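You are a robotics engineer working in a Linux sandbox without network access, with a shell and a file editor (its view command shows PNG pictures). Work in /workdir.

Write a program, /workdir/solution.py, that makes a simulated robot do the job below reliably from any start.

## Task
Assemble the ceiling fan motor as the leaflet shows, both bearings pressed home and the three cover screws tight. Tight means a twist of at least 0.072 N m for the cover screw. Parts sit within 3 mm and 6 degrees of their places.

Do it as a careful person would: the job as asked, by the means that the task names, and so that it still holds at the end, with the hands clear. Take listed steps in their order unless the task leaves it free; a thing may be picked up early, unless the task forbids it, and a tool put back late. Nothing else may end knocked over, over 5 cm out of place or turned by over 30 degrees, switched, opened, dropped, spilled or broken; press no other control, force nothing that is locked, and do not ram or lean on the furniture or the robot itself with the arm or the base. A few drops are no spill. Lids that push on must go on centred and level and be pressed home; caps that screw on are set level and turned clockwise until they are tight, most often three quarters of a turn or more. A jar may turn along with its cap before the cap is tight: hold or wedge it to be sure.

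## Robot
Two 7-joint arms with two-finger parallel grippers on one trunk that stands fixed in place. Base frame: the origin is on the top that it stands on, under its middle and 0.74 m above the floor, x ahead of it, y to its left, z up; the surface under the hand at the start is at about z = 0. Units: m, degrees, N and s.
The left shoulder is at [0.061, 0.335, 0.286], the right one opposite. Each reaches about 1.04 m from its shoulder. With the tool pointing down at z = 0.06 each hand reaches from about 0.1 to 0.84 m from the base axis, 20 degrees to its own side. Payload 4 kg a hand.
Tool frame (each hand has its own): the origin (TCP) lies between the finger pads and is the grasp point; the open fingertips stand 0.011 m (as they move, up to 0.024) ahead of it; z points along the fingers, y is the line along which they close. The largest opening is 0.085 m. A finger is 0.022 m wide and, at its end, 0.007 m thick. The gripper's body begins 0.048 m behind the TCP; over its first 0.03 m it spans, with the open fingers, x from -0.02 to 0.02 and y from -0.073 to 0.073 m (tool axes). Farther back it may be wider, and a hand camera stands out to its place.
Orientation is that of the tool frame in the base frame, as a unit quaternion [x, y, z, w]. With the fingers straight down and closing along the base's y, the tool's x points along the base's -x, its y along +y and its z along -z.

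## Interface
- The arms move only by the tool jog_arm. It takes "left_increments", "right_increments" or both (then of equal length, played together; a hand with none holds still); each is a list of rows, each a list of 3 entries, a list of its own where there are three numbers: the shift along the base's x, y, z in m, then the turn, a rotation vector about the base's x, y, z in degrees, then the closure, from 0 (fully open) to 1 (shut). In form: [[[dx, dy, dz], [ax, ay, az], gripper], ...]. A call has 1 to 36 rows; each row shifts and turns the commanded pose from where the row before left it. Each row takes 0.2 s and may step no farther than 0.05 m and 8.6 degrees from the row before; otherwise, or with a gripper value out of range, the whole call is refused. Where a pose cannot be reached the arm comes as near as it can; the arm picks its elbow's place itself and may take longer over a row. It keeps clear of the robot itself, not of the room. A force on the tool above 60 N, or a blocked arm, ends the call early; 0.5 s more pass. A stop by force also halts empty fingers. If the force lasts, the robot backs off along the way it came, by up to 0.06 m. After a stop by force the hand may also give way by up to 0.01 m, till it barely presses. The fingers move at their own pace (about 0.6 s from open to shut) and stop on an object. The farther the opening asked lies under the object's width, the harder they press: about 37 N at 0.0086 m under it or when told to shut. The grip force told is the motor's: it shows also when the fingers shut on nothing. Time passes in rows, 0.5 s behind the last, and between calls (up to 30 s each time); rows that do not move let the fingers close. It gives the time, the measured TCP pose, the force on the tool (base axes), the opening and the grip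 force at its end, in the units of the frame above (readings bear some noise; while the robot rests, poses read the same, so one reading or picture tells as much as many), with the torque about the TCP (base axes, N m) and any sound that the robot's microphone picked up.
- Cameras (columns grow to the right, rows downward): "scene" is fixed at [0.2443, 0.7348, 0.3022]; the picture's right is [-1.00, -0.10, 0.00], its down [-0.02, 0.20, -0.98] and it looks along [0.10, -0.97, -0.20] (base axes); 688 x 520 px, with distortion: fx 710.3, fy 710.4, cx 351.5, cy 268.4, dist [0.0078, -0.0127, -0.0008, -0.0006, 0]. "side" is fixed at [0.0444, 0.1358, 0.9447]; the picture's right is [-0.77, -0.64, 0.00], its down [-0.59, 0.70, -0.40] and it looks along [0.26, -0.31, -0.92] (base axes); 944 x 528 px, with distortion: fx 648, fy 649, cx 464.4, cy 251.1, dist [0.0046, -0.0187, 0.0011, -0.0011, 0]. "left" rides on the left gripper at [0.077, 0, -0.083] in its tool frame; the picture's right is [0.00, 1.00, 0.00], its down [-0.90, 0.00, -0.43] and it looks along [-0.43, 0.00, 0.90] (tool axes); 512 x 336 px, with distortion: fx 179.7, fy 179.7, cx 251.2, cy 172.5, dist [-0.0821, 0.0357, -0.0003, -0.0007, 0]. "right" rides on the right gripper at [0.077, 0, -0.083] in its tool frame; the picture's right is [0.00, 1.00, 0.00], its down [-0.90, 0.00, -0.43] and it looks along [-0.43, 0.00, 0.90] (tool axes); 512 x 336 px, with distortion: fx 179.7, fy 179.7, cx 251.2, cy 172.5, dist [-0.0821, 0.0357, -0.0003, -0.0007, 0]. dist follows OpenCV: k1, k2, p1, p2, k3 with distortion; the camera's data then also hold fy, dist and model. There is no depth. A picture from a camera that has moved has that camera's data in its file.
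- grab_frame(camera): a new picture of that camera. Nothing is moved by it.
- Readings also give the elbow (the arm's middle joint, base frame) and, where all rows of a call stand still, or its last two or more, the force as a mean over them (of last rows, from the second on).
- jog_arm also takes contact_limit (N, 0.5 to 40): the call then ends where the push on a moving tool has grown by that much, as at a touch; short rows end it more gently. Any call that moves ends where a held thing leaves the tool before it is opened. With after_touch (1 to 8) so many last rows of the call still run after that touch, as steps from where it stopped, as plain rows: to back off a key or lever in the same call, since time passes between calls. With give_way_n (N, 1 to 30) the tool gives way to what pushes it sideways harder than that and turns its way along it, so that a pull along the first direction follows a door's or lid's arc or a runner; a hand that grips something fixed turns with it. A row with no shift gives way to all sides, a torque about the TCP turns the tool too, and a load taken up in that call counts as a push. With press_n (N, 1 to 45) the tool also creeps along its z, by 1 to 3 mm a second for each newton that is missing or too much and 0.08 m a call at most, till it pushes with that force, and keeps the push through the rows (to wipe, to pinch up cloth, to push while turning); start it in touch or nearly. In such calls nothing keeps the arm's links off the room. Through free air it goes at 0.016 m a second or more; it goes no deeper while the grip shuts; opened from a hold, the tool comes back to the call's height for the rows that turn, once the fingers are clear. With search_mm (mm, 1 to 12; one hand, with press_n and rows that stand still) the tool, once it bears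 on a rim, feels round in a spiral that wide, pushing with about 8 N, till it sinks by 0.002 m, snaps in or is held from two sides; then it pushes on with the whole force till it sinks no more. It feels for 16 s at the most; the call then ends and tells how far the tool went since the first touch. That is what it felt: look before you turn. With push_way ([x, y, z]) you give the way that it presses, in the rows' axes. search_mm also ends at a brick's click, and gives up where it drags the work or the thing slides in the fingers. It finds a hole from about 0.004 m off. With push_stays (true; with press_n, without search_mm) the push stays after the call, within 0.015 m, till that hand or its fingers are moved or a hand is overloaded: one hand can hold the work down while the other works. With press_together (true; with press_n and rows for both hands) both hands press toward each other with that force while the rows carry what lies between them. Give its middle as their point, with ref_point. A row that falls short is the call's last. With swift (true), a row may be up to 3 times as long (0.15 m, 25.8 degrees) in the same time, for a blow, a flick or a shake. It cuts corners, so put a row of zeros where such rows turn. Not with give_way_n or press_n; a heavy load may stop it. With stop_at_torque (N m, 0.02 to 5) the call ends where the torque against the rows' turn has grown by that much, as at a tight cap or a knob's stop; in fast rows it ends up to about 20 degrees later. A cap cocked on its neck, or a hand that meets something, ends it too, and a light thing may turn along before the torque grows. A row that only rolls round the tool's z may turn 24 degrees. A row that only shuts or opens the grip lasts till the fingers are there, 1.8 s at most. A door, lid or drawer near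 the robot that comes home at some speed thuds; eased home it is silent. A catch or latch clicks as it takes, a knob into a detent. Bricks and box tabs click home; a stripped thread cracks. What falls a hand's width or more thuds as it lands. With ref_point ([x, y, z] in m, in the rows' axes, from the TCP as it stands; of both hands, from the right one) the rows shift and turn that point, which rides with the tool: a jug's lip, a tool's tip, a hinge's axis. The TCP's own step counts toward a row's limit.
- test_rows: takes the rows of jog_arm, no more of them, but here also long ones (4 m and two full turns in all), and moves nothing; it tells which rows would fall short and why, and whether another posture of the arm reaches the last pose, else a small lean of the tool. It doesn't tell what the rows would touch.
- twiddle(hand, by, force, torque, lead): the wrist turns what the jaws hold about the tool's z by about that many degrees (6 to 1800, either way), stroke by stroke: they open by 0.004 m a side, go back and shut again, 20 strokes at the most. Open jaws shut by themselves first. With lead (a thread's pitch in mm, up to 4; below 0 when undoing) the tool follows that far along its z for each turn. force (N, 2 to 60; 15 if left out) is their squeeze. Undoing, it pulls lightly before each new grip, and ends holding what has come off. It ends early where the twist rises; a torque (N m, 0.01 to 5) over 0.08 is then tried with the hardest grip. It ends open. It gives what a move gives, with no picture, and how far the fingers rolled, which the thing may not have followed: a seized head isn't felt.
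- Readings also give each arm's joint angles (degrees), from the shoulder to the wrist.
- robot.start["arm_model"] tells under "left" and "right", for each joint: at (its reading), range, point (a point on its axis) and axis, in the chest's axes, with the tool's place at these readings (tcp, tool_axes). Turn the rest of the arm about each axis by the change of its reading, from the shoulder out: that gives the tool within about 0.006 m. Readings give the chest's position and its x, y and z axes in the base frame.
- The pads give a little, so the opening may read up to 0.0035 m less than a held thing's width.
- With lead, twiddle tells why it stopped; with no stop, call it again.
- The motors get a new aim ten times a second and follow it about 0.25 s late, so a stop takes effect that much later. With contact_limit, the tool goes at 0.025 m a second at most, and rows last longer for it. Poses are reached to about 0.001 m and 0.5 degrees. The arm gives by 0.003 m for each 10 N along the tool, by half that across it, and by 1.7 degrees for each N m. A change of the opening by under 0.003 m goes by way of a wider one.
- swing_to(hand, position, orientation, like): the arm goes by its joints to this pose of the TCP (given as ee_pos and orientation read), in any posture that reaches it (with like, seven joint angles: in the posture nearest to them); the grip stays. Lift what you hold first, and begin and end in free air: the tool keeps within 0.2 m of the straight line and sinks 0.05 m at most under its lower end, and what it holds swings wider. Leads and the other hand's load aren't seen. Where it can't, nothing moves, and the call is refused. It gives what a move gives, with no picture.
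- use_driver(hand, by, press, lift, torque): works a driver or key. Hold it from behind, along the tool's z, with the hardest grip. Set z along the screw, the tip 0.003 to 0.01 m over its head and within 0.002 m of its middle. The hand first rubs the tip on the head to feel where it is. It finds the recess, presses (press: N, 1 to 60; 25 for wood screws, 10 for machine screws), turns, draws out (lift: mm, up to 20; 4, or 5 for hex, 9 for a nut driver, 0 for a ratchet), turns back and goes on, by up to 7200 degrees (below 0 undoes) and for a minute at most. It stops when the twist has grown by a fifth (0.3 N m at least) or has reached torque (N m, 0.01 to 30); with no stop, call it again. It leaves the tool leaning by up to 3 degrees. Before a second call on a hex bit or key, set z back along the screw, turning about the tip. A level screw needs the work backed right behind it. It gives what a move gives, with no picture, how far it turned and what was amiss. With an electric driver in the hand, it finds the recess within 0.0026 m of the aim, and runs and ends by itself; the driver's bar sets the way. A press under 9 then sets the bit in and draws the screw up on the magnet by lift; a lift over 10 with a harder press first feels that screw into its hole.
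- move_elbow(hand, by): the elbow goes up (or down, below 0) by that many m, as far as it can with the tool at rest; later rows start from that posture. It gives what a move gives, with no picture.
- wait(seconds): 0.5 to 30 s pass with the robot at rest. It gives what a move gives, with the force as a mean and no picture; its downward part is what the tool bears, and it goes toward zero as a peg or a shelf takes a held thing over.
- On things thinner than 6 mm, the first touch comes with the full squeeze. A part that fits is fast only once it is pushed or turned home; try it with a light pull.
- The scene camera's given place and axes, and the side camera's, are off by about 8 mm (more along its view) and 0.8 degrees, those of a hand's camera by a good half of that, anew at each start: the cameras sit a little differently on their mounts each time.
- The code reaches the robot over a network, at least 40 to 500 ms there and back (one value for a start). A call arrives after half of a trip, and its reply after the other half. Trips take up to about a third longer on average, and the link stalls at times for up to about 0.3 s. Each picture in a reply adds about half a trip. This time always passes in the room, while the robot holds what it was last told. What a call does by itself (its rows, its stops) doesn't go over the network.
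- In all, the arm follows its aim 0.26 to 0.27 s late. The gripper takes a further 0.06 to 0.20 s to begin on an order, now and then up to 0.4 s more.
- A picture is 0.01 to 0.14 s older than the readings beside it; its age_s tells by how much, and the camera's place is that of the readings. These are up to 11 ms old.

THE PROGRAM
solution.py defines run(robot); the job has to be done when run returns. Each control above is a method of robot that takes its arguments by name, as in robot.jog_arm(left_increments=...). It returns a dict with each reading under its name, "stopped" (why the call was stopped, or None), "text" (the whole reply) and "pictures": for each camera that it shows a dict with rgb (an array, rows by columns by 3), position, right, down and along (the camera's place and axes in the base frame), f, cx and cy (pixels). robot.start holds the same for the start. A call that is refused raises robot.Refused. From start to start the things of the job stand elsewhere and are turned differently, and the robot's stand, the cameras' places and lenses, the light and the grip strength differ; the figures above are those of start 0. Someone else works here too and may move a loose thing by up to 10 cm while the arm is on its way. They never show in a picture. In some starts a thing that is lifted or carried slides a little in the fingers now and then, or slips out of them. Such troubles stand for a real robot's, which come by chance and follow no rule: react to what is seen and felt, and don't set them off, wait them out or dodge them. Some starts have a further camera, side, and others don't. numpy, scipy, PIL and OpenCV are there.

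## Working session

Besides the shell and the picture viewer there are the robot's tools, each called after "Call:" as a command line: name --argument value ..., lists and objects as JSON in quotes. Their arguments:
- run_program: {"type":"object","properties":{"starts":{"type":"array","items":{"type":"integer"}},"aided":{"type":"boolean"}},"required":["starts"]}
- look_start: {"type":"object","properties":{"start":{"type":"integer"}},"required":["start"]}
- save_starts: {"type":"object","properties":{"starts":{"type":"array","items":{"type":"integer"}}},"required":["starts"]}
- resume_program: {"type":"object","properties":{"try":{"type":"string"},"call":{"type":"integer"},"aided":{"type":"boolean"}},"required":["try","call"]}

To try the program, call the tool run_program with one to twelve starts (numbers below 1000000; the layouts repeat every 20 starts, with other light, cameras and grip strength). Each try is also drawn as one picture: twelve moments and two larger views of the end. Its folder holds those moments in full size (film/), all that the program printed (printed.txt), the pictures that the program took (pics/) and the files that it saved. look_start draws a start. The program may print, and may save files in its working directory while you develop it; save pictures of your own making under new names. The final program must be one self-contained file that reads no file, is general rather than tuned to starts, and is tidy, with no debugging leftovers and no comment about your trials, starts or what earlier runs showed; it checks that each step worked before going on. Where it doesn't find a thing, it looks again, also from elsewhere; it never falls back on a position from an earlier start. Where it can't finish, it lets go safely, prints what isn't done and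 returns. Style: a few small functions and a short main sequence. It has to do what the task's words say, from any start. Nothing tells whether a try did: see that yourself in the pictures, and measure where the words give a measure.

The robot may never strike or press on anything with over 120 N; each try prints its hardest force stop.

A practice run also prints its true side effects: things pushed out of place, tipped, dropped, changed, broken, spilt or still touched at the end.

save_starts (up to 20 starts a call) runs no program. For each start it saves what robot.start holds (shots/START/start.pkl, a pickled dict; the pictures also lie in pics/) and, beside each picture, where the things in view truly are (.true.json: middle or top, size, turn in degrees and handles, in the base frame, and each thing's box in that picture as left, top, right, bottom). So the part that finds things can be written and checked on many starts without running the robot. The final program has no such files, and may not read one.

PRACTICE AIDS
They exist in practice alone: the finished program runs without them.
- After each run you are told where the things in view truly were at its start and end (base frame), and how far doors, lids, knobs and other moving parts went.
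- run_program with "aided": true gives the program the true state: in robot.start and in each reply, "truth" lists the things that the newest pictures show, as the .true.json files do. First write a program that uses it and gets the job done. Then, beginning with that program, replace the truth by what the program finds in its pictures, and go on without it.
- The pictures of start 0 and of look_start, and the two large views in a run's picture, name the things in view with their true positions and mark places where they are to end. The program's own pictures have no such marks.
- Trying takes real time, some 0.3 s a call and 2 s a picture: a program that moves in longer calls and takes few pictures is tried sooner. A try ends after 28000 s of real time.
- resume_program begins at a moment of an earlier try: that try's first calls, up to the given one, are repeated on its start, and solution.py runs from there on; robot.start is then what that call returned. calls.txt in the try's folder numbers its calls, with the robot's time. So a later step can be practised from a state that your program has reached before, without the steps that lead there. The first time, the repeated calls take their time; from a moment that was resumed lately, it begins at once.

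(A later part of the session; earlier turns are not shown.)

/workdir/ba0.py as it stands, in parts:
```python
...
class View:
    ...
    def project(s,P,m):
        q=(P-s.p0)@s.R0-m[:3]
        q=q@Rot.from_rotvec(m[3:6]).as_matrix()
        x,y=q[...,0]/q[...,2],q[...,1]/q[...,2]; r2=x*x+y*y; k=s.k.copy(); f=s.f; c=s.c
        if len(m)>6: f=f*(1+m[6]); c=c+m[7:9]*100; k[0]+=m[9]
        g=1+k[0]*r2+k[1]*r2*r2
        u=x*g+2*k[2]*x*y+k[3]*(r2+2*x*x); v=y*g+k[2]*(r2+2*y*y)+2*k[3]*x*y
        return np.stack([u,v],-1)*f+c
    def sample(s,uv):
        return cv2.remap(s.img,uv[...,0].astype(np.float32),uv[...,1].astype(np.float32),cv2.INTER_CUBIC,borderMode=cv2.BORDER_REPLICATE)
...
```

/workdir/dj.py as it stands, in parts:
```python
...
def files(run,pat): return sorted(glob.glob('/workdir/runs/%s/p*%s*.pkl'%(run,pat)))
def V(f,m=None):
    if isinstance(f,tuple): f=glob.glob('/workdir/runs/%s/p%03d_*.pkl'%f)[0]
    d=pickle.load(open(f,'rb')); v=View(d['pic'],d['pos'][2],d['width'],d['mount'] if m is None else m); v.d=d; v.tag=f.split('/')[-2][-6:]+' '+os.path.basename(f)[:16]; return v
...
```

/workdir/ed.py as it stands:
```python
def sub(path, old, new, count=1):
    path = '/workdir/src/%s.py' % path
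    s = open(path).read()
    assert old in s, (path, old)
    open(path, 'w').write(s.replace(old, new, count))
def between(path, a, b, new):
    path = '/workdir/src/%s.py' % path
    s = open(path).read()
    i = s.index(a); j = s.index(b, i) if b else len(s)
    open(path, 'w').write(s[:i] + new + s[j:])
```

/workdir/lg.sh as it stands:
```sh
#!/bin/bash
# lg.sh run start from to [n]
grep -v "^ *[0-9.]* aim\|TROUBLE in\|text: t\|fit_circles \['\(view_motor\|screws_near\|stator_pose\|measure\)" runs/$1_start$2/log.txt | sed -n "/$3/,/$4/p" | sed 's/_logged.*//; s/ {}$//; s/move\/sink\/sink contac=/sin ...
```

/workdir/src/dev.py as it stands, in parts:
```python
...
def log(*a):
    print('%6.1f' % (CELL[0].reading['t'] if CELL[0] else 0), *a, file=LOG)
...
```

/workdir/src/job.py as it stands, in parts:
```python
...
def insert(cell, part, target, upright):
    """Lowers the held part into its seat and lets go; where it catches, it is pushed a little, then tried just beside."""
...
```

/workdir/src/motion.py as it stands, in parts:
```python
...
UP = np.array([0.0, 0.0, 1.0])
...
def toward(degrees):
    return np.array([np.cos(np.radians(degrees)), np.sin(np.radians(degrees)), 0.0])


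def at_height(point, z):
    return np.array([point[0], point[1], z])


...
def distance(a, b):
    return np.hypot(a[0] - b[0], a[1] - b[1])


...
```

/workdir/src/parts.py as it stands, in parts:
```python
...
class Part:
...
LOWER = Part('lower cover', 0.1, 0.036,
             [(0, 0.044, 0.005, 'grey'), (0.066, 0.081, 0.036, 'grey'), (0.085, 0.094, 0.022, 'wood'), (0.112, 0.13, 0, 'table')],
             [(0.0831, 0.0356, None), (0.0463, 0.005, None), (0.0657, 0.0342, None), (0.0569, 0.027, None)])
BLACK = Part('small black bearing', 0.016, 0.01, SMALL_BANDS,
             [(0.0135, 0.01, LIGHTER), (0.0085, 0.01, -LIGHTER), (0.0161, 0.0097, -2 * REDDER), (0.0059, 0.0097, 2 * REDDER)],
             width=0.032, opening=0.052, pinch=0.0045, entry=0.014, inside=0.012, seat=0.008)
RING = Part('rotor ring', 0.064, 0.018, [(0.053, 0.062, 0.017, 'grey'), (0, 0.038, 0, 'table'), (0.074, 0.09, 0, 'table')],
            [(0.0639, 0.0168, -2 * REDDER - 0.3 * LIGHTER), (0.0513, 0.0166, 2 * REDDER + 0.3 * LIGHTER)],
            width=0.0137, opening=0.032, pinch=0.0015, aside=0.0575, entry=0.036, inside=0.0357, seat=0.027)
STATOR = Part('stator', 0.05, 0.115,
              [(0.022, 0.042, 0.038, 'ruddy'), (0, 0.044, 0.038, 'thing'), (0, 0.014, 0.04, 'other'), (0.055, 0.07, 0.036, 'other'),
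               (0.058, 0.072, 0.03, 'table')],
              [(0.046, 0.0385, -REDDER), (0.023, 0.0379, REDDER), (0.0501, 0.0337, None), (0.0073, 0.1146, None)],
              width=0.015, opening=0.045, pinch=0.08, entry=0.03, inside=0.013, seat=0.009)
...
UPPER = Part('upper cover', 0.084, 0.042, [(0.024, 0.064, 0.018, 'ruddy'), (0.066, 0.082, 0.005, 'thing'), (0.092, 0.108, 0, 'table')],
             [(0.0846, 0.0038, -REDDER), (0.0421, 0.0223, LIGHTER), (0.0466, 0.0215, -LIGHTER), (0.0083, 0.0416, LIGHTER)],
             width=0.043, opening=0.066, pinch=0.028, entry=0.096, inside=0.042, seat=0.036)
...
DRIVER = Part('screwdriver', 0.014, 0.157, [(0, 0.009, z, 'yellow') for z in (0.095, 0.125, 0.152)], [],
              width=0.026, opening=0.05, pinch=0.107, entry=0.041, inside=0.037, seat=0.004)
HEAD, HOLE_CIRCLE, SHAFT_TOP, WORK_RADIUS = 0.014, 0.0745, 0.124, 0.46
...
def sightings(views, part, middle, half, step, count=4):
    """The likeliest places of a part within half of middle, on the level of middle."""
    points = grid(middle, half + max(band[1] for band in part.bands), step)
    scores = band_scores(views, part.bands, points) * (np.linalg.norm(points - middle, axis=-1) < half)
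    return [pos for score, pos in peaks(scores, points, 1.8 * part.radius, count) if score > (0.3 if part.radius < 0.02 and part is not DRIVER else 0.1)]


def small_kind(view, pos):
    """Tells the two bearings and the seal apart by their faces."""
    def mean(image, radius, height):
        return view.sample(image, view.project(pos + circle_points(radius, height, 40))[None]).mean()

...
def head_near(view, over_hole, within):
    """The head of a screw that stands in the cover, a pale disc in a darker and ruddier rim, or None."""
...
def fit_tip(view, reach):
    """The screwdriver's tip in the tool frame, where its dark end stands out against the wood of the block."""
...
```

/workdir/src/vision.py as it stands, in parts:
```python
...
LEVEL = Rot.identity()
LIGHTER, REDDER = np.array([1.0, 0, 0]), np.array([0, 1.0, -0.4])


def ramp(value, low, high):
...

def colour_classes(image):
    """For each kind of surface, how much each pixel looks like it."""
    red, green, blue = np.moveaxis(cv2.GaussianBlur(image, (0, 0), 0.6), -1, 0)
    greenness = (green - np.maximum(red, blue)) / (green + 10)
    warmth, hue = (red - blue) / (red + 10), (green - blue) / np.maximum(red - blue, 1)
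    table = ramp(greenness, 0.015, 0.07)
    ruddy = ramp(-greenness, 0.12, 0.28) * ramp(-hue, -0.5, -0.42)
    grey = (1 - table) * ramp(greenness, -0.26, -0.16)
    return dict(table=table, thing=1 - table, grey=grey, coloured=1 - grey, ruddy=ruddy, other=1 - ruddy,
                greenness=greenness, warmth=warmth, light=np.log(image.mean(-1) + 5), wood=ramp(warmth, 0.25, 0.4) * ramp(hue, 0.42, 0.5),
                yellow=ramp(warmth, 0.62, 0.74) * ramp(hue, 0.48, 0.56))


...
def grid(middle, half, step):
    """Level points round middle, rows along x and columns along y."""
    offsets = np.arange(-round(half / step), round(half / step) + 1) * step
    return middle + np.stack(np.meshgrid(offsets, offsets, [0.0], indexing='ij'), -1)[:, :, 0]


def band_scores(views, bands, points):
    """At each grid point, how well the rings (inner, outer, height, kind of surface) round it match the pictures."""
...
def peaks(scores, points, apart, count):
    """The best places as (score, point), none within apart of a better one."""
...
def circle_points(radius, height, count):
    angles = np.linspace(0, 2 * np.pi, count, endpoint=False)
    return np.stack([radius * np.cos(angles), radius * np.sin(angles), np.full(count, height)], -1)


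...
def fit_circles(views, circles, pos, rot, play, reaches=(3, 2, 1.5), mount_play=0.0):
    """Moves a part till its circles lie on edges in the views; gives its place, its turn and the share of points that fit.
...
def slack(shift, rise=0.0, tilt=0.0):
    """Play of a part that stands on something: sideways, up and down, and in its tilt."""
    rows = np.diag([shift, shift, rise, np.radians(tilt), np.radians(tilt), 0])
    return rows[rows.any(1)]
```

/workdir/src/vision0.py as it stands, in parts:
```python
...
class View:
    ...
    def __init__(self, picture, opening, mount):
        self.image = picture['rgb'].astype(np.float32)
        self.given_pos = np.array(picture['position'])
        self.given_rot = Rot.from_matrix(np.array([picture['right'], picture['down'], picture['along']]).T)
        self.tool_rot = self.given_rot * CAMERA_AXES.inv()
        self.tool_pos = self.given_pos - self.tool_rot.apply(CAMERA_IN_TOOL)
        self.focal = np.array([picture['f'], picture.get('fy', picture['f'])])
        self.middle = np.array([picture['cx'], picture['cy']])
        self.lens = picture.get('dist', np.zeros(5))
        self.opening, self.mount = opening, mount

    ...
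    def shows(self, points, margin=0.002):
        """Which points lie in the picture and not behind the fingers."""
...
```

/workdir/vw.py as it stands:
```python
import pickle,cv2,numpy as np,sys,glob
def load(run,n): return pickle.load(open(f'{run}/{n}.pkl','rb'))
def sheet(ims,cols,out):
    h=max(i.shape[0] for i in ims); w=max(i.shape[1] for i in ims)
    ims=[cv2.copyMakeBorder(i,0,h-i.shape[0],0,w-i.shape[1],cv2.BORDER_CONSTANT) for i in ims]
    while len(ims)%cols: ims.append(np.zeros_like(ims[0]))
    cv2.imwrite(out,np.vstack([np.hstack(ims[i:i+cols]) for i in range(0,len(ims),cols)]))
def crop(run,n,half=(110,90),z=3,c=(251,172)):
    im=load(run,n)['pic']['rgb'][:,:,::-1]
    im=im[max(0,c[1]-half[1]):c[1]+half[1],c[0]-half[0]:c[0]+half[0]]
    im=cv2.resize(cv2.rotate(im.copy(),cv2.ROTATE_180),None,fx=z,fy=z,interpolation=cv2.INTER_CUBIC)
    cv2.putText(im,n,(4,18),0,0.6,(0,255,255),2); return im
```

```bash
cd /workdir && grep -E "TROUBLE|=====|left the tool|^ *[0-9.]+ find " runs/039_start147/log.txt | cut -c1-200 | head -50
```

```text
  30.6 TROUBLE in find the parts : the lower cover is not to be seen
 115.0 ===== find the parts True None call 71 real 121
 232.2 find small black bearing [ 0.1765 -0.3621  0.    ] 
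 238.4 pick TROUBLE the small black bearing has moved w 0.0524
 238.4 TROUBLE in press the black bearing home : the small black bearing has moved
 355.7 find small black bearing [ 0.1913 -0.2548  0.    ] 
 408.4 ===== press the black bearing home True snap call 355 real 434
 605.4 find rotor ring [ 0.1723 -0.5994  0.    ] 
 688.5 ===== fit the rotor ring True None call 618 real 728
 717.5 find stator [ 0.4379 -0.6059  0.0037] 
 764.9 ===== fit the stator True None call 675 real 797
 918.3 find TROUBLE the large red bearing is not to be seen w 0.0001
 918.3 TROUBLE in press the red bearing home : the large red bearing is not to be seen
1044.5 find large red bearing [ 0.1814 -0.1232  0.    ] 
1064.2 #950 travel/carry/place  [0.2774, -0.1818, 0.1245] F [0.9, -0.2, 0.0] T [0.03, -0.02, -0.01] w 0.0002 row 12: the held thing left the tool {}
1067.3 TROUBLE in press the red bearing home : stopped in row 12 (right hand): the held thing left the tool; the commanded pose is now the measured one
1244.1 find TROUBLE the large red bearing is not to be seen w 0.0202
1244.1 TROUBLE in press the red bearing home : the large red bearing is not to be seen
1266.5 find large red bearing [ 0.2286 -0.1453  0.    ] 
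1286.2 #1151 travel/carry/place  [0.2672, -0.1722, 0.1069] F [1.2, 0.3, 0.4] T [-0.02, 0.01, 0.01] w 0.0001 row 7: the held thing left the tool {}
1288.4 TROUBLE in press the red bearing home : stopped in row 7 (right hand): the held thing left the tool; the commanded pose is now the measured one
1450.1 find TROUBLE the large red bearing is not to be seen w 0.02
1450.1 TROUBLE in press the red bearing home : the large red bearing is not to be seen
1572.6 find large red bearing [ 0.2192 -0.1055  0.    ] 
1632.2 ===== press the red bearing home True snap call 1452 real 1704
1647.6 find upper cover [ 0.3633 -0.1232  0.    ] 
1719.7 ===== fit the upper cover True None call 1516 real 1793
1723.6 ===== find the screws True None call 1519 real 1796
1775.2 ===== set screw 1 True None call 1559 real 1847
1839.8 ===== set screw 2 True None call 1612 real 1927
1890.2 ===== set screw 3 True None call 1650 real 1984
2145.0 ===== tighten screw 1 True None call 1781 real 2383
2383.1 ===== tighten screw 2 True None call 1909 real 2933
2589.3 ===== tighten screw 3 True None call 2011 real 3456
2628.2 ===== put the screwdriver back True None call 2038 real 3505
2644.4 find dust seal [ 0.1788 -0.3705  0.    ] 
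2727.1 ===== fit the dust seal True None call 2118 real 3665
```

```bash
cd /workdir && cat > t72.py <<'E'
from dj import *
def chroma(im):
    l=np.log(cv2.GaussianBlur(im,(0,0),1.5)[::2,::2].reshape(-1,3)+5); 
    return l[:,0]-l[:,2], l[:,1]-(l[:,0]+l[:,2])/2, l[:,1]
def tab(v):
    t,g,l=chroma(v.image); m=(g>0.1)&(abs(t)<0.45)&(l>np.log(50))&(l<np.log(240))
    return np.median(t[m]),np.median(g[m]),m.mean()
if __name__=='__main__':
  seen=set(); out=[]
  for d in sorted(glob.glob('runs/0[23]*_start*'),reverse=True):
    run=d.split('/')[1]; s=int(run.split('start')[1])
    fs=files(run,'overview')
    if s in seen or len(fs)<4: continue
    seen.add(s)
    ov=np.array([tab(V(f)) for f in fs[:4]])
    al=np.array([tab(V(f)) for f in files(run,'')[5::4]])
    last=pickle.load(open(files(run,'')[-1],'rb')); c=last['centre'] if s!=144 else np.array([.36,-.08,0])
    gs=[]
    for f in (files(run,'calibrate') or fs[:1]):
        v=V(f,last['mount']); P=c+np.stack([circle_points(r,z,60) for r,z in((0.035,0.005),(0.074,0.036))])
        px=v.sample(v.image,v.project(P))[v.shows(P)]; px=px[px.max(1)<240]; gs.append(np.log(px.clip(0)+5))
    l=np.vstack(gs); gt,gg=np.median(l[:,0]-l[:,2]),np.median(l[:,1]-(l[:,0]+l[:,2])/2)
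    out.append((ov[:,0].mean(),run,'ov t %.2f±%.2f g %.3f | all t %.2f±%.3f g %.3f±%.3f minshare %.2f | grey t %.2f g %.3f'%(ov[:,0].mean(),ov[:,0].std(),ov[:,1].mean(),al[:,0].mean(),al[:,0].std(),al[:,1].mean(),al[:,1].std(),al[:,2].min(),gt,gg)))
  for _,r,s in sorted(out): print(r[4:].ljust(9),s)
E
python t72.py
```

```text
start147  ov t -0.24±0.00 g 0.161 | all t -0.24±0.009 g 0.164±0.008 minshare 0.15 | grey t -0.13 g 0.001
start71   ov t -0.17±0.01 g 0.178 | all t -0.19±0.005 g 0.194±0.005 minshare 0.33 | grey t -0.07 g 0.034
start50   ov t -0.17±0.00 g 0.153 | all t -0.17±0.003 g 0.163±0.004 minshare 0.26 | grey t -0.07 g -0.014
start159  ov t -0.14±0.01 g 0.177 | all t -0.15±0.004 g 0.198±0.005 minshare 0.30 | grey t -0.04 g 0.034
start144  ov t -0.14±0.01 g 0.139 | all t -0.13±0.007 g 0.139±0.001 minshare 0.12 | grey t -0.07 g -0.007
start116  ov t -0.13±0.01 g 0.148 | all t -0.15±0.005 g 0.166±0.003 minshare 0.26 | grey t -0.02 g -0.003
start3    ov t -0.12±0.01 g 0.142 | all t -0.12±0.013 g 0.140±0.007 minshare 0.27 | grey t -0.03 g -0.030
start45   ov t -0.12±0.01 g 0.179 | all t -0.14±0.010 g 0.194±0.007 minshare 0.28 | grey t -0.01 g 0.028
start106  ov t -0.12±0.01 g 0.162 | all t -0.12±0.011 g 0.163±0.008 minshare 0.25 | grey t 0.02 g -0.008
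start66   ov t -0.11±0.01 g 0.172 | all t -0.11±0.008 g 0.178±0.005 minshare 0.31 | grey t -0.02 g 0.017
start158  ov t -0.11±0.01 g 0.149 | all t -0.12±0.008 g 0.160±0.007 minshare 0.22 | grey t -0.02 g -0.005
start29   ov t -0.11±0.01 g 0.170 | all t -0.12±0.014 g 0.175±0.006 minshare 0.38 | grey t 0.03 g 0.008
start34   ov t -0.10±0.01 g 0.166 | all t -0.11±0.012 g 0.174±0.009 minshare 0.17 | grey t 0.06 g 0.012
start143  ov t -0.10±0.00 g 0.160 | all t -0.10±0.007 g 0.159±0.008 minshare 0.25 | grey t 0.02 g -0.004
start62   ov t -0.10±0.01 g 0.157 | all t -0.09±0.008 g 0.161±0.007 minshare 0.29 | grey t 0.00 g 0.001
start35   ov t -0.09±0.02 g 0.159 | all t -0.13±0.009 g 0.171±0.006 minshare 0.13 | grey t -0.01 g 0.009
start142  ov t -0.08±0.01 g 0.170 | all t -0.08±0.006 g 0.174±0.006 minshare 0.33 | grey t 0.02 g 0.009
start36   ov t -0.08±0.01 g 0.162 | all t -0.10±0.004 g 0.178±0.005 minshare 0.31 | grey t 0.01 g 0.010
start107  ov t -0.08±0.01 g 0.149 | all t -0.08±0.006 g 0.153±0.006 minshare 0.23 | grey t 0.01 g -0.002
start102  ov t -0.08±0.01 g 0.184 | all t -0.08±0.011 g 0.189±0.003 minshare 0.32 | grey t 0.01 g 0.030
start132  ov t -0.06±0.01 g 0.144 | all t -0.08±0.007 g 0.164±0.006 minshare 0.24 | grey t 0.03 g -0.002
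start69   ov t -0.06±0.00 g 0.178 | all t -0.06±0.006 g 0.185±0.005 minshare 0.30 | grey t 0.03 g 0.022
start47   ov t -0.05±0.01 g 0.162 | all t -0.06±0.006 g 0.169±0.007 minshare 0.23 | grey t 0.04 g 0.011
start137  ov t -0.05±0.00 g 0.158 | all t -0.05±0.012 g 0.161±0.008 minshare 0.29 | grey t 0.10 g -0.012
start128  ov t -0.05±0.01 g 0.168 | all t -0.05±0.009 g 0.174±0.005 minshare 0.29 | grey t 0.04 g 0.012
start114  ov t -0.05±0.01 g 0.164 | all t -0.05±0.007 g 0.169±0.006 minshare 0.18 | grey t 0.06 g 0.007
start53   ov t -0.05±0.01 g 0.153 | all t -0.06±0.005 g 0.166±0.004 minshare 0.29 | grey t 0.06 g -0.002
start136  ov t -0.05±0.01 g 0.150 | all t -0.06±0.006 g 0.169±0.004 minshare 0.29 | grey t 0.05 g 0.006
start57   ov t -0.04±0.01 g 0.172 | all t -0.03±0.022 g 0.180±0.005 minshare 0.29 | grey t 0.09 g 0.022
start54   ov t -0.04±0.01 g 0.173 | all t -0.04±0.008 g 0.179±0.005 minshare 0.30 | grey t 0.07 g 0.014
start26   ov t -0.04±0.00 g 0.169 | all t -0.04±0.007 g 0.179±0.008 minshare 0.31 | grey t 0.06 g 0.010
start115  ov t -0.04±0.00 g 0.143 | all t -0.05±0.004 g 0.153±0.004 minshare 0.26 | grey t 0.06 g -0.013
start65   ov t -0.04±0.01 g 0.152 | all t -0.05±0.008 g 0.169±0.009 minshare 0.24 | grey t 0.04 g 0.010
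start124  ov t -0.04±0.00 g 0.158 | all t -0.05±0.002 g 0.172±0.003 minshare 0.24 | grey t 0.07 g 0.008
start2    ov t -0.03±0.01 g 0.166 | all t -0.04±0.006 g 0.171±0.007 minshare 0.29 | grey t 0.06 g 0.011
start0    ov t -0.03±0.01 g 0.158 | all t -0.05±0.004 g 0.171±0.003 minshare 0.22 | grey t 0.07 g 0.006
start125  ov t -0.03±0.00 g 0.169 | all t -0.04±0.007 g 0.179±0.005 minshare 0.25 | grey t 0.07 g 0.015
start44   ov t -0.03±0.01 g 0.153 | all t -0.04±0.007 g 0.175±0.007 minshare 0.29 | grey t 0.07 g 0.012
start103  ov t -0.03±0.01 g 0.182 | all t -0.03±0.007 g 0.189±0.004 minshare 0.29 | grey t 0.06 g 0.027
start14   ov t -0.03±0.01 g 0.148 | all t -0.03±0.010 g 0.153±0.006 minshare 0.27 | grey t 0.07 g -0.013
start123  ov t -0.02±0.00 g 0.152 | all t -0.02±0.005 g 0.152±0.007 minshare 0.27 | grey t 0.09 g -0.004
start68   ov t -0.02±0.01 g 0.152 | all t -0.02±0.005 g 0.158±0.005 minshare 0.29 | grey t 0.07 g -0.005
start130  ov t -0.02±0.00 g 0.162 | all t -0.03±0.003 g 0.190±0.009 minshare 0.30 | grey t 0.07 g 0.027
start23   ov t -0.02±0.01 g 0.189 | all t -0.02±0.008 g 0.197±0.006 minshare 0.31 | grey t 0.08 g 0.032
start64   ov t -0.01±0.01 g 0.173 | all t -0.03±0.007 g 0.187±0.007 minshare 0.21 | grey t 0.07 g 0.023
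start100  ov t -0.01±0.01 g 0.151 | all t -0.03±0.006 g 0.170±0.004 minshare 0.29 | grey t 0.08 g 0.007
start126  ov t -0.01±0.01 g 0.191 | all t -0.02±0.008 g 0.196±0.008 minshare 0.36 | grey t 0.09 g 0.035
start141  ov t -0.01±0.01 g 0.143 | all t -0.02±0.009 g 0.160±0.008 minshare 0.23 | grey t 0.09 g -0.005
start18   ov t -0.01±0.01 g 0.157 | all t -0.03±0.004 g 0.177±0.003 minshare 0.27 | grey t 0.12 g 0.013
start113  ov t -0.00±0.01 g 0.144 | all t -0.02±0.005 g 0.162±0.003 minshare 0.29 | grey t 0.14 g 0.004
start72   ov t -0.00±0.02 g 0.142 | all t -0.03±0.013 g 0.165±0.006 minshare 0.23 | grey t 0.13 g -0.003
start5    ov t 0.00±0.00 g 0.153 | all t -0.01±0.003 g 0.162±0.003 minshare 0.28 | grey t 0.10 g -0.001
start155  ov t 0.00±0.01 g 0.163 | all t -0.01±0.004 g 0.178±0.006 minshare 0.23 | grey t 0.09 g 0.013
start63   ov t 0.00±0.01 g 0.162 | all t 0.01±0.009 g 0.160±0.009 minshare 0.29 | grey t 0.11 g -0.008
start140  ov t 0.01±0.01 g 0.152 | all t -0.01±0.006 g 0.178±0.007 minshare 0.29 | grey t 0.10 g 0.017
start101  ov t 0.01±0.02 g 0.158 | all t -0.01±0.013 g 0.167±0.007 minshare 0.30 | grey t 0.08 g 0.006
start146  ov t 0.01±0.01 g 0.156 | all t 0.01±0.006 g 0.161±0.007 minshare 0.25 | grey t 0.12 g -0.000
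start118  ov t 0.02±0.01 g 0.150 | all t 0.01±0.008 g 0.166±0.006 minshare 0.17 | grey t 0.12 g 0.003
start122  ov t 0.02±0.00 g 0.150 | all t 0.01±0.002 g 0.152±0.003 minshare 0.24 | grey t 0.12 g -0.005
start119  ov t 0.02±0.01 g 0.156 | all t 0.00±0.011 g 0.179±0.007 minshare 0.31 | grey t 0.08 g 0.008
start60   ov t 0.02±0.01 g 0.163 | all t 0.00±0.007 g 0.186±0.007 minshare 0.31 | grey t 0.10 g 0.021
start30   ov t 0.03±0.01 g 0.148 | all t 0.01±0.010 g 0.162±0.007 minshare 0.27 | grey t 0.13 g -0.008
start61   ov t 0.03±0.01 g 0.156 | all t 0.01±0.007 g 0.181±0.009 minshare 0.24 | grey t 0.11 g 0.018
start131  ov t 0.03±0.01 g 0.155 | all t 0.02±0.007 g 0.170±0.004 minshare 0.29 | grey t 0.14 g 0.002
start154  ov t 0.03±0.01 g 0.190 | all t 0.03±0.018 g 0.198±0.006 minshare 0.17 | grey t 0.17 g 0.041
start1    ov t 0.03±0.01 g 0.167 | all t 0.02±0.004 g 0.182±0.004 minshare 0.29 | grey t 0.12 g 0.021
start129  ov t 0.04±0.01 g 0.153 | all t 0.03±0.004 g 0.155±0.005 minshare 0.28 | grey t 0.15 g -0.009
start12   ov t 0.04±0.01 g 0.157 | all t 0.02±0.008 g 0.178±0.005 minshare 0.20 | grey t 0.11 g 0.003
start7    ov t 0.04±0.01 g 0.159 | all t 0.04±0.007 g 0.166±0.003 minshare 0.22 | grey t 0.14 g 0.002
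start8    ov t 0.07±0.01 g 0.172 | all t 0.07±0.004 g 0.177±0.003 minshare 0.26 | grey t 0.16 g 0.015
start31   ov t 0.07±0.02 g 0.160 | all t 0.05±0.015 g 0.180±0.007 minshare 0.30 | grey t 0.17 g 0.013
start153  ov t 0.08±0.01 g 0.140 | all t 0.06±0.006 g 0.158±0.005 minshare 0.24 | grey t 0.19 g -0.012
start70   ov t 0.10±0.01 g 0.185 | all t 0.08±0.010 g 0.208±0.007 minshare 0.29 | grey t 0.17 g 0.043
start59   ov t 0.13±0.00 g 0.159 | all t 0.11±0.008 g 0.176±0.007 minshare 0.24 | grey t 0.21 g 0.011
```

```bash
cd /workdir && cat > /tmp/e.py <<'E'
import sys; sys.path.insert(0,'/workdir')
from ed import *
sub('vision', """def colour_classes(image):""", '''def balanced(rgb):
    """The picture without its colour cast, judged by the green of the table."""
    red, green, blue = np.log(cv2.GaussianBlur(np.float32(rgb), (0, 0), 1.5)[::2, ::2].reshape(-1, 3) + 5).T
    shades = np.stack([red - blue, green - (red + blue) / 2], -1)[(green > np.log(50)) & (green < np.log(240))]
    table = TABLE_SHADE
    for leeway in ([0.45, 0.08], [0.06, 0.06]):
        alike = shades[np.all(abs(shades - table) < leeway, 1)]
        table = np.median(alike, 0) if len(alike) > 1000 else table
    warmer, greener = TABLE_SHADE - table
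    gains = np.exp([warmer / 2, greener, -warmer / 2] - greener / 3)
    return np.float32(np.minimum(rgb * gains, 255 * gains.min()))


def colour_classes(image):''')
sub('vision', "self.image = picture['rgb'].astype(np.float32)", "self.image = balanced(picture['rgb'])")
sub('vision', "np.array([0, 1.0, -0.4])\n", "np.array([0, 1.0, -0.4])\nTABLE_SHADE = np.array([0.0, 0.175])\n")
E
python /tmp/e.py && cat > t73.py <<'E'
from dj import *
import dj
BAL=dj.balanced
def both(fn):
    out=[]
    for b in (lambda a:a.astype(np.float32),BAL):
        dj.balanced=b
        try: out.append(fn())
        except Trouble: out.append(None)
    return out
def runs():
    seen=set()
    for d in sorted(glob.glob('runs/03[1-69]*_start*'),reverse=True):
        run=d.split('/')[1]; s=int(run.split('start')[1])
        if s in seen or len(files(run,'overview'))<4: continue
        seen.add(s); yield run,s
if __name__=='__main__':
  out=[]
  for run,s in runs():
    fs=files(run,'overview')
    last=pickle.load(open(files(run,'')[-1],'rb'))
    c=last['centre'] if s!=144 else np.array([.36,-.08,0]); kit=last['kit'] if s!=144 else 0
    def f():
        vs=[V(f,np.zeros(6)) for f in fs[:4]]
        mid=np.array([0.061,-0.335,0])+0.35*toward(15)
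        pts=grid(mid,0.53,0.003); sc=band_scores(vs,LOWER.bands,pts)*(np.linalg.norm(pts-mid,axis=-1)<0.4); near=np.linalg.norm(pts-c,axis=-1)<0.1
        h=c+0.145*toward(kit)-0.048*toward(kit+90); p2=grid(c,0.21,0.003)
        sd=band_scores(vs,DRIVER.bands,p2); n2=np.linalg.norm(p2-h,axis=-1)<0.035
        return (sc*near).max(),(sc*~near).max(),(sd*n2).max(),(sd*~n2).max()
    a,b=both(f); out.append((b[0],run,np.round(a,2),np.round(b,2)))
  for o in sorted(out): print(*o[1:])
E
time python t73.py
```

```text
032_start3 [0.14 0.08 0.78 0.03] [0.31 0.12 0.87 0.03]
039_start144 [0.08 0.1  0.44 0.  ] [0.33 0.22 0.65 0.  ]
031_start0 [0.3  0.22 0.36 0.  ] [0.35 0.24 0.4  0.01]
032_start50 [0.13 0.09 0.19 0.  ] [0.36 0.19 0.39 0.  ]
035_start116 [0.14 0.13 0.19 0.  ] [0.37 0.2  0.29 0.  ]
033_start65 [0.3  0.18 0.56 0.  ] [0.38 0.23 0.62 0.  ]
032_start2 [0.36 0.08 0.36 0.01] [0.39 0.08 0.38 0.01]
035_start103 [0.37 0.13 0.65 0.07] [0.39 0.12 0.67 0.08]
035_start106 [0.3  0.1  0.68 0.01] [0.39 0.1  0.84 0.01]
036_start124 [0.34 0.21 0.31 0.  ] [0.39 0.24 0.36 0.  ]
032_start26 [0.38 0.1  0.65 0.  ] [0.39 0.1  0.69 0.  ]
033_start71 [0.18 0.15 0.23 0.  ] [0.4  0.19 0.55 0.  ]
033_start69 [0.36 0.12 0.56 0.  ] [0.41 0.11 0.65 0.  ]
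036_start137 [0.35 0.08 0.82 0.03] [0.41 0.1  0.87 0.03]
035_start118 [0.35 0.13 0.31 0.  ] [0.41 0.24 0.31 0.  ]
033_start66 [0.26 0.15 0.48 0.  ] [0.41 0.13 0.62 0.01]
031_start35 [0.24 0.18 0.51 0.  ] [0.41 0.22 0.67 0.  ]
035_start100 [0.34 0.15 0.44 0.  ] [0.41 0.18 0.48 0.  ]
032_start59 [0.42 0.11 0.58 0.  ] [0.42 0.22 0.45 0.  ]
035_start107 [0.3  0.07 0.22 0.01] [0.42 0.08 0.3  0.01]
035_start113 [0.34 0.12 0.26 0.  ] [0.42 0.19 0.29 0.  ]
039_start159 [0.22 0.11 0.27 0.  ] [0.42 0.17 0.45 0.  ]
039_start142 [0.39 0.09 0.4  0.  ] [0.42 0.08 0.49 0.01]
036_start125 [0.36 0.22 0.36 0.  ] [0.43 0.23 0.41 0.  ]
039_start147 [0.09 0.06 0.08 0.  ] [0.43 0.08 0.21 0.  ]
039_start158 [0.22 0.16 0.25 0.  ] [0.43 0.24 0.34 0.  ]
039_start140 [0.39 0.18 0.59 0.  ] [0.43 0.2  0.59 0.  ]
032_start45 [0.23 0.16 0.32 0.  ] [0.43 0.21 0.53 0.  ]
033_start64 [0.4  0.19 0.49 0.  ] [0.43 0.16 0.52 0.  ]
033_start68 [0.35 0.07 0.32 0.  ] [0.44 0.08 0.34 0.  ]
033_start63 [0.38 0.09 0.89 0.  ] [0.44 0.1  0.89 0.  ]
035_start102 [0.32 0.1  0.29 0.  ] [0.44 0.08 0.35 0.01]
033_start62 [0.32 0.08 0.35 0.  ] [0.44 0.08 0.45 0.01]
036_start136 [0.32 0.16 0.36 0.  ] [0.44 0.21 0.42 0.  ]
036_start132 [0.29 0.13 0.41 0.  ] [0.44 0.21 0.52 0.  ]
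032_start53 [0.32 0.15 0.44 0.  ] [0.44 0.16 0.52 0.  ]
033_start60 [0.45 0.22 0.51 0.  ] [0.45 0.21 0.51 0.  ]
031_start8 [0.45 0.07 0.46 0.  ] [0.45 0.08 0.4  0.  ]
031_start7 [0.38 0.06 0.34 0.  ] [0.45 0.08 0.3  0.  ]
039_start143 [0.33 0.12 0.67 0.  ] [0.45 0.11 0.77 0.  ]
033_start72 [0.3  0.11 0.59 0.  ] [0.46 0.13 0.61 0.  ]
036_start131 [0.41 0.18 0.49 0.  ] [0.46 0.18 0.46 0.  ]
031_start18 [0.41 0.17 0.24 0.  ] [0.46 0.22 0.26 0.  ]
039_start155 [0.44 0.19 0.5  0.  ] [0.46 0.19 0.51 0.  ]
039_start146 [0.38 0.1  0.71 0.  ] [0.46 0.1  0.68 0.  ]
035_start119 [0.43 0.19 0.72 0.  ] [0.46 0.25 0.72 0.  ]
035_start101 [0.41 0.15 0.7  0.  ] [0.47 0.23 0.7  0.  ]
036_start122 [0.39 0.07 0.33 0.  ] [0.47 0.09 0.31 0.  ]
035_start115 [0.3  0.14 0.42 0.  ] [0.47 0.23 0.48 0.  ]
031_start12 [0.43 0.14 0.71 0.  ] [0.47 0.24 0.7  0.  ]
039_start153 [0.34 0.1  0.61 0.  ] [0.47 0.2  0.54 0.  ]
032_start47 [0.42 0.09 0.4  0.  ] [0.48 0.09 0.45 0.  ]
036_start128 [0.44 0.08 0.29 0.  ] [0.48 0.08 0.34 0.  ]
036_start123 [0.37 0.09 0.76 0.01] [0.48 0.11 0.78 0.01]
033_start70 [0.59 0.3  0.77 0.  ] [0.48 0.23 0.67 0.  ]
033_start61 [0.48 0.15 0.68 0.  ] [0.49 0.22 0.66 0.  ]
032_start44 [0.41 0.19 0.49 0.  ] [0.49 0.22 0.55 0.  ]
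036_start126 [0.49 0.14 0.68 0.  ] [0.49 0.12 0.69 0.  ]
035_start114 [0.43 0.1  0.58 0.  ] [0.5  0.1  0.65 0.01]
036_start130 [0.47 0.15 0.61 0.  ] [0.5  0.18 0.65 0.  ]
036_start129 [0.38 0.08 0.89 0.01] [0.5  0.12 0.87 0.01]
032_start31 [0.46 0.21 0.5  0.  ] [0.5  0.2  0.43 0.  ]
032_start57 [0.48 0.11 0.79 0.  ] [0.5  0.11 0.8  0.  ]
032_start54 [0.48 0.11 0.74 0.  ] [0.51 0.1  0.77 0.  ]
039_start141 [0.39 0.13 0.48 0.  ] [0.52 0.21 0.51 0.  ]
039_start154 [0.59 0.11 0.81 0.  ] [0.53 0.1  0.78 0.  ]
real	1m54.632s
user	1m34.992s
sys	0m22.866s
```

```bash
cd /workdir && cat > t74.py <<'E'
from t73 import *
half=int(sys.argv[1])
R={}
def rec(k,tag,a,b): R.setdefault(k,[]).append((tag,a,b))
for i,(run,s) in enumerate(runs()):
    if i%2!=half or int(run[:3])<33: continue
    last=pickle.load(open(files(run,'')[-1],'rb'))
    if s==144: continue
    # small parts in overviews
    def f():
        vs=[V(f,last['mount']) for f in files(run,'overview')[-5:]]
        pts=grid(last['centre'],WORK_RADIUS+0.036,0.002); sc=band_scores(vs,BLACK.bands,pts)*(np.linalg.norm(pts-last['centre'],axis=-1)<WORK_RADIUS)
        pts3=grid(last['centre'],WORK_RADIUS+0.11,0.003)
        big=[[x[0] for x in peaks(band_scores(vs,p.bands,pts3)*(np.linalg.norm(pts3-last['centre'],axis=-1)<WORK_RADIUS),pts3,1.8*p.radius,2)] for p in (UPPER,RING,STATOR)]
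        return np.round([x[0] for x in peaks(sc,pts,0.03,5)]+sum(big,[]),2)
    rec('over',run,*both(f))
    for fn in files(run,'note_small'):
        def f():
            v=V(fn); g=at_height(v.tool_pos+v.tool_rot.apply([0.012,0,0])+v.tool_rot.apply(UP)*(0.01-v.tool_pos[2])/v.tool_rot.apply(UP)[2],0)
            p=sightings([v],BLACK,g,0.02,0.001)
            if not p: return None
            k=small_kind(v,p[0]); pos,_,q=fit_circles([v],k.circles,p[0],LEVEL,slack(0.003),(4,3,2,1.5))
            return k.name[:9],pos,q
        rec('small',fn[14:32],*both(f))
    for fn in files(run,'feel_tip'):
        def f():
            v=V(fn); return fit_tip(v,v.d['held'][0][2])
        rec('tip',fn[14:32],*both(f))
    for fn in files(run,'check_screw')+files(run,'find_recess'):
        def f():
            v=V(fn); st=pickle.load(open('/workdir/runs/%s/state05.pk'%run,'rb'))
            hs=[at_height(v.d['centre'],0.0496)+HOLE_CIRCLE*toward(st['holes']+120*n) for n in range(3)]
            h=min(hs,key=lambda h:distance(h,v.eye if 'check' in fn else v.tool_pos+v.tool_rot.apply([0.025,0,0])))
            return head_near(v,h,0.006)
        rec('head',fn[14:40],*both(f))
    fs=files(run,'return_driver')
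    fs=[f for f in fs if 'feel' not in f][-2:]
    if fs:
        def f():
            vs=[V(f) for f in fs]; h=last['centre']+0.145*toward(last['kit'])-0.048*toward(last['kit']+90)
            return band_scores(vs, DRIVER.bands[1:2], grid(at_height(h, DRIVER.seat), 0.02, 0.002)).max()
        rec('ret',run,*both(f))
pickle.dump(R,open('/tmp/R%d.pkl'%half,'wb'))
E
(OMP_NUM_THREADS=1 python t74.py 0 & OMP_NUM_THREADS=1 python t74.py 1; wait) 2>&1 | tail; cat > t75.py <<'E'
import pickle,numpy as np
np.set_printoptions(linewidth=200,suppress=True)
A,B=(pickle.load(open('/tmp/R%d.pkl'%i,'rb')) for i in (0,1)); R={k:A[k]+B[k] for k in A}
o=np.array([[a,b] for _,a,b in R['over']]); print('over min',o.min(0),'\nmax',o.max(0),'\nmed',np.median(o,0))
print([(t,a,b) for t,a,b in R['over'] if '147' in t])
d=[]
for t,a,b in R['small']:
    if (a is None)!=(b is None) or a and a[0]!=b[0]: print('small',t,a,b)
    elif a: d.append((1000*np.linalg.norm(a[1]-b[1]),a[2],b[2]))
d=np.array(d); print(len(d),'shift max',d[:,0].max(),'q',np.percentile(d[:,1:],[0,2,10,50],axis=0).T)
for k in ('tip','head'):
    print(k,len(R[k]),'none',sum(a is None for _,a,b in R[k]),sum(b is None for _,a,b in R[k]))
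    for t,a,b in R[k]:
        if (a is None)!=(b is None) or a is not None and np.linalg.norm(a-b)>0.0008: print(k,t,a,b)
r=np.array([x[1:] for x in R['ret']]); print('ret',r.min(0),np.median(r,0))
E
python t75.py
```

```text
over min [[0.39 0.32 0.3  0.28 0.28 0.29 0.1  0.34 0.27 0.25 0.08]
 [0.93 0.64 0.47 0.45 0.44 0.67 0.17 0.85 0.26 0.25 0.11]] 
max [[1.01 1.   0.98 0.91 0.64 0.82 0.27 0.98 0.39 0.83 0.24]
 [1.01 0.99 0.98 0.87 0.62 0.79 0.27 0.98 0.38 0.84 0.24]] 
med [[0.99 0.95 0.87 0.55 0.5  0.71 0.24 0.94 0.32 0.5  0.15]
 [0.99 0.89 0.77 0.56 0.49 0.72 0.23 0.94 0.31 0.51 0.15]]
[('039_start147', array([0.39, 0.32, 0.3 , 0.28, 0.28, 0.29, 0.14, 0.34, 0.27, 0.54, 0.08], dtype=float32), array([0.98, 0.74, 0.47, 0.45, 0.44, 0.73, 0.23, 0.97, 0.26, 0.75, 0.11], dtype=float32))]
small 039_start147/p017_ ('dust seal', array([ 0.19089254, -0.25566248,  0.        ]), np.float64(0.4733869804526275)) ('small bla', array([ 0.19172483, -0.25438903,  0.        ]), np.float64(0.7595348226490305))
small 033_start64/p015_n ('small bla', array([ 0.36192053, -0.17845857,  0.        ]), np.float64(0.16536305778062166)) ('dust seal', array([ 0.35792782, -0.17766131,  0.        ]), np.float64(0.23483746006803694))
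153 shift max 10.286159540036843 q [[0.12952938 0.153907   0.18569453 0.77541135]
 [0.12619082 0.1559015  0.18732888 0.81066427]]
tip 168 none 0 0
head 275 none 9 9
ret [0.46214014 0.7011791 ] [0.8638437  0.88927424]
```

```bash
cd /workdir && ./lg.sh 039 141 "===== press the red" "===== fit the upper" 30 170; echo; ./lg.sh 039 154 "===== press the red" "===== fit the upper" 12 170; echo;  ./lg.sh 039 159 "===== press the red" "===== fit the upper" 90 170
```

```text
 457.4 ===== press the red bearing home True snap call 295 real 501
 462.3 #299 p039_view_motor_view_shaft_fit_upper_cover
 469.4 #303 p040_view_motor_view_shaft_fit_upper_cover
 469.4 view_motor [ 0.3583 -0.0789  0.    ]  yaws []
 469.4 hole_angle 60.10 off -0.07
 469.4 fit_circles ['view_shaft'] shift [-0.3  0.1  0. ] tilt 0.2 q 0.37
 469.4 view_shaft shaft off [-0.5  0.6 -0. ] holes 60.1 true []
 474.4 #307 p041_inspect_find_place
 474.4 find upper cover [0.4184 0.1406 0.    ] 
 478.0 #311 p042_pick_place_fit_upper_cover
 478.0 fit_circles ['pick'] shift [-0.2 -0.3  0. ] tilt 0.0 q 0.99
 478.0 hole_angle 75.73 off 15.63
 492.3 close_on TROUBLE the fingers missed the upper cover w 0.0
 492.3 pick TROUBLE the fingers missed the upper cover w 0.0
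 508.8 #330 p043_view_motor_view_shaft_fit_upper_cover
 516.1 #334 p044_view_motor_view_shaft_fit_upper_cover
 516.1 view_motor [ 0.3584 -0.0789  0.    ]  yaws []
 516.1 hole_angle 60.20 off 0.10
 516.1 fit_circles ['view_shaft'] shift [-0.2  0.2  0. ] tilt 0.2 q 0.35
 516.1 view_shaft shaft off [-0.6  0.5 -0. ] holes 60.2 true []
 521.1 #338 p045_inspect_find_place
 521.1 find upper cover [0.4494 0.2253 0.    ] 
 525.1 #342 p046_pick_place_fit_upper_cover
 525.1 fit_circles ['pick'] shift [-0.3 -0.5  0. ] tilt 0.0 q 0.98
 525.1 hole_angle 73.10 off 12.90
 540.9 close_on upper cover miss [-0.1 -0.3  0.1] w 0.0422 grip 22.0
 544.6 #357 p047_look_in_hand_pick_place_fit_upper_cover
 544.6 fit_circles ['look_in_hand'] shift [0.3 0.2 0.7] tilt 0.4 q 0.87
 544.6 look_in_hand upper cover held [ 0.6  0.2 49.7] [ 0.001 -0.004 -1.   ] w 0.0422 
 544.6 pick upper cover hand roll 35 tilt 0

 379.3 ===== press the red bearing home True snap call 288 real 461
 383.3 #292 p039_view_motor_view_shaft_fit_upper_cover
 389.4 #296 p040_view_motor_view_shaft_fit_upper_cover
 389.4 view_motor [ 0.5244 -0.2968  0.    ]  yaws []
 389.4 hole_angle 104.80 off -0.10
 389.4 fit_circles ['view_shaft'] shift [ 0.4 -0.2  0. ] tilt 0.6 q 0.29
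 389.4 view_shaft shaft off [ 1.4  0.4 -0. ] holes 104.8 true []
 393.1 #300 p041_inspect_find_place
 393.1 find upper cover [ 0.3928 -0.1112  0.    ] 
 395.8 #304 p042_pick_place_fit_upper_cover
 395.8 fit_circles ['pick'] shift [ 0.1 -0.2  0. ] tilt 0.0 q 0.98
 395.8 hole_angle 116.87 off 12.07

 436.6 ===== press the red bearing home True snap call 334 real 495
 440.8 #338 p044_view_motor_view_shaft_fit_upper_cover
 446.9 #342 p045_view_motor_view_shaft_fit_upper_cover
 446.9 view_motor [ 0.3597 -0.0799  0.    ]  yaws []
 446.9 hole_angle 59.93 off -0.10
 446.9 fit_circles ['view_shaft'] shift [-0.3 -0.2  0. ] tilt 0.4 q 0.29
 446.9 view_shaft shaft off [-0.4  0.6 -0. ] holes 59.9 true []
 450.9 #346 p046_inspect_find_place
 450.9 find upper cover [0.4236 0.1803 0.    ] 
 453.7 #350 p047_pick_place_fit_upper_cover
 453.7 fit_circles ['pick'] shift [ 0.  -0.2  0. ] tilt 0.0 q 0.95
 453.7 hole_angle 59.80 off -0.13
 467.4 close_on upper cover miss [-0.2  0.1  0.5] w 0.0424 grip 36.7
 470.7 #366 p048_look_in_hand_pick_place_fit_upper_cover
 470.7 fit_circles ['look_in_hand'] shift [0.3 0.4 0.6] tilt 0.1 q 0.84
 470.7 look_in_hand upper cover held [ 0.6  0.2 50.2] [-0.002  0.    -1.   ] w 0.0424 
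 470.7 pick upper cover hand roll 5 tilt 0
 478.1 #370 p049_look_in_hand_place_fit_upper_cover_logge
 478.1 fit_circles ['look_in_hand'] shift [-0.   0.1  0.1] tilt 0.1 q 0.78
 478.1 look_in_hand upper cover held [ 0.6  0.1 50.2] [-0.001 -0.001 -1.   ] w 0.0424 
 492.8 #378 sink 3.5 [0.3603, -0.0796, 0.087] F [0.3, 0.1, -2.6] T [-0.02, -0.03, -0.01] w 0.0424 row 9: touch
 495.2    sunk: foot [ 0.36   -0.0792  0.0368] F [0.3, 0.1, -2.6] T [-0.02, -0.03, -0.01]
 497.7 insert upper cover
 507.6 #390 sink 3 [0.3595, -0.0793, 0.102] F [-0.7, -0.4, 1.1] T [-0.05, -0.01, -0.01] w 0.0227 row 9: touch
 509.9 #391 rest/press/press_home press_=10 [0.3596, -0.0792, 0.1019] F [-2.4, -2.0, 12.4] T [-0.14, 0.01, -0.02] w 0.0227 
 513.6 press excess -0.0001
 518.0 #396 p050_view_motor_view_cover_fit_upper_cover
 524.3 #400 p051_view_motor_view_cover_fit_upper_cover
 524.3 view_motor [ 0.3601 -0.0788  0.    ]  yaws []
 524.3 hole_angle 61.67 off 1.73
 528.7 #404 p052_pick_fit_upper_cover
 528.7 fit_circles ['pick'] shift [-0.3 -0.5  0. ] tilt 0.0 q 0.69
 528.7 hole_angle 61.40 off 1.47
 542.9 close_on upper cover miss [ 0.  -0.6 -0.4] w 0.0427 grip 36.3
 546.2 #420 p053_look_in_hand_pick_fit_upper_cover
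 546.2 fit_circles ['look_in_hand'] shift [ 0.5 -0.7  0.5] tilt 0.1 q 0.74
 546.2 look_in_hand upper cover held [ 0.5  0.4 49.4] [-0.004 -0.003 -1.   ] w 0.0427 
 546.2 pick upper cover hand roll 5 tilt 0
 563.1 #425 sink 4 [0.4239, 0.1803, 0.0503] F [-0.3, 0.4, -2.1] T [-0.06, -0.06, 0.01] w 0.0427 row 11: touch
 566.0    sunk: foot [0.4238 0.1804 0.0009] F [-0.3, 0.4, -2.1] T [-0.06, -0.06, 0.01]
 566.0 set_down upper cover
 580.2 #434 p054_view_motor_view_shaft_fit_upper_cover
 586.6 #438 p055_view_motor_view_shaft_fit_upper_cover
 586.6 view_motor [ 0.3599 -0.0798  0.    ]  yaws []
 586.6 hole_angle 59.97 off 0.03
 586.6 fit_circles ['view_shaft'] shift [ 0.4 -0.8  0. ] tilt 1.2 q 0.30
 586.6 view_shaft shaft off [-0.4  1.4 -0. ] holes 60.0 true []
 590.7 #442 p056_inspect_find_place
 590.7 find upper cover [0.4238 0.1809 0.    ] 
 593.4 #446 p057_pick_place_fit_upper_cover
 593.4 fit_circles ['pick'] shift [-0.1 -0.6  0. ] tilt 0.0 q 0.92
 593.4 hole_angle 74.85 off 14.88
 607.4 close_on upper cover miss [-0.2  0.7 -0.3] w 0.0425 grip 36.0
 610.7 #462 p058_look_in_hand_pick_place_fit_upper_cover
 610.7 fit_circles ['look_in_hand'] shift [-0.2 -0.2  0.2] tilt 0.3 q 0.83
 610.7 look_in_hand upper cover held [-0.8  0.1 49.8] [-0.006 -0.004 -1.   ] w 0.0425 
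 610.7 pick upper cover hand roll 35 tilt 0
 610.7 #464 travel/carry/place  [0.418, 0.0976, 0.2097] F [0.1, -0.2, 0.8] T [-0.03, 0.05, 0.0] w 0.0001 row 15: the held thing left the tool {'heard': 'thud'}
 626.5 #473 p059_view_motor_view_shaft_fit_upper_cover
 632.6 #477 p060_view_motor_view_shaft_fit_upper_cover
 632.6 view_motor [ 0.3599 -0.0798  0.    ]  yaws []
 632.6 hole_angle 60.00 off 0.03
 632.6 fit_circles ['view_shaft'] shift [ 0.2 -1.5  0. ] tilt 0.9 q 0.28
 632.6 view_shaft shaft off [-0.2  0.2 -0. ] holes 60.0 true []
 636.9 #481 p061_inspect_find_place
 636.9 find upper cover [0.4227 0.1741 0.    ] 
 639.6 #485 p062_pick_place_fit_upper_cover
 639.6 fit_circles ['pick'] shift [-0.1 -0.3  0. ] tilt 0.0 q 0.96
 639.6 hole_angle 72.50 off 12.50
 651.6 close_on upper cover miss [-0.2 -0.4  0.4] w 0.0427 grip 37.0
 654.9 #499 p063_look_in_hand_pick_place_fit_upper_cover
 654.9 fit_circles ['look_in_hand'] shift [ 0.1 -0.3  0.6] tilt 0.1 q 0.82
 654.9 look_in_hand upper cover held [ 0.4  0.  50.1] [-0.002 -0.001 -1.   ] w 0.0427 
 654.9 pick upper cover hand roll -24 tilt 0
 654.9 #501 travel/carry/place  [0.4234, 0.1742, 0.1861] F [0.3, -0.6, 0.2] T [-0.01, -0.01, 0.0] w 0.0 row 8: the held thing left the tool
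 671.1 #510 p064_view_motor_view_shaft_fit_upper_cover
 676.8 #514 p065_view_motor_view_shaft_fit_upper_cover
 676.8 view_motor [ 0.3598 -0.0798  0.    ]  yaws []
 676.8 hole_angle 59.90 off -0.10
 676.8 fit_circles ['view_shaft'] shift [ 0.1 -0.1  0. ] tilt 0.6 q 0.27
 676.8 view_shaft shaft off [-0.   1.1 -0. ] holes 59.9 true []
 680.9 #518 p066_inspect_find_place
 680.9 find upper cover [0.4193 0.1716 0.    ] 
 683.5 #522 p067_pick_place_fit_upper_cover
 683.5 fit_circles ['pick'] shift [ 0.1 -0.4  0. ] tilt 0.0 q 0.92
 683.5 hole_angle 73.37 off 13.47
 695.6 close_on upper cover miss [-0.   0.2  0.7] w 0.0430 grip 36.1
 698.8 #536 p068_look_in_hand_pick_place_fit_upper_cover
 698.8 fit_circles ['look_in_hand'] shift [0.1 0.4 0.6] tilt 0.1 q 0.87
 698.8 look_in_hand upper cover held [-0.1  0.1 50.4] [ 0.007 -0.001 -1.   ] w 0.0430 
```

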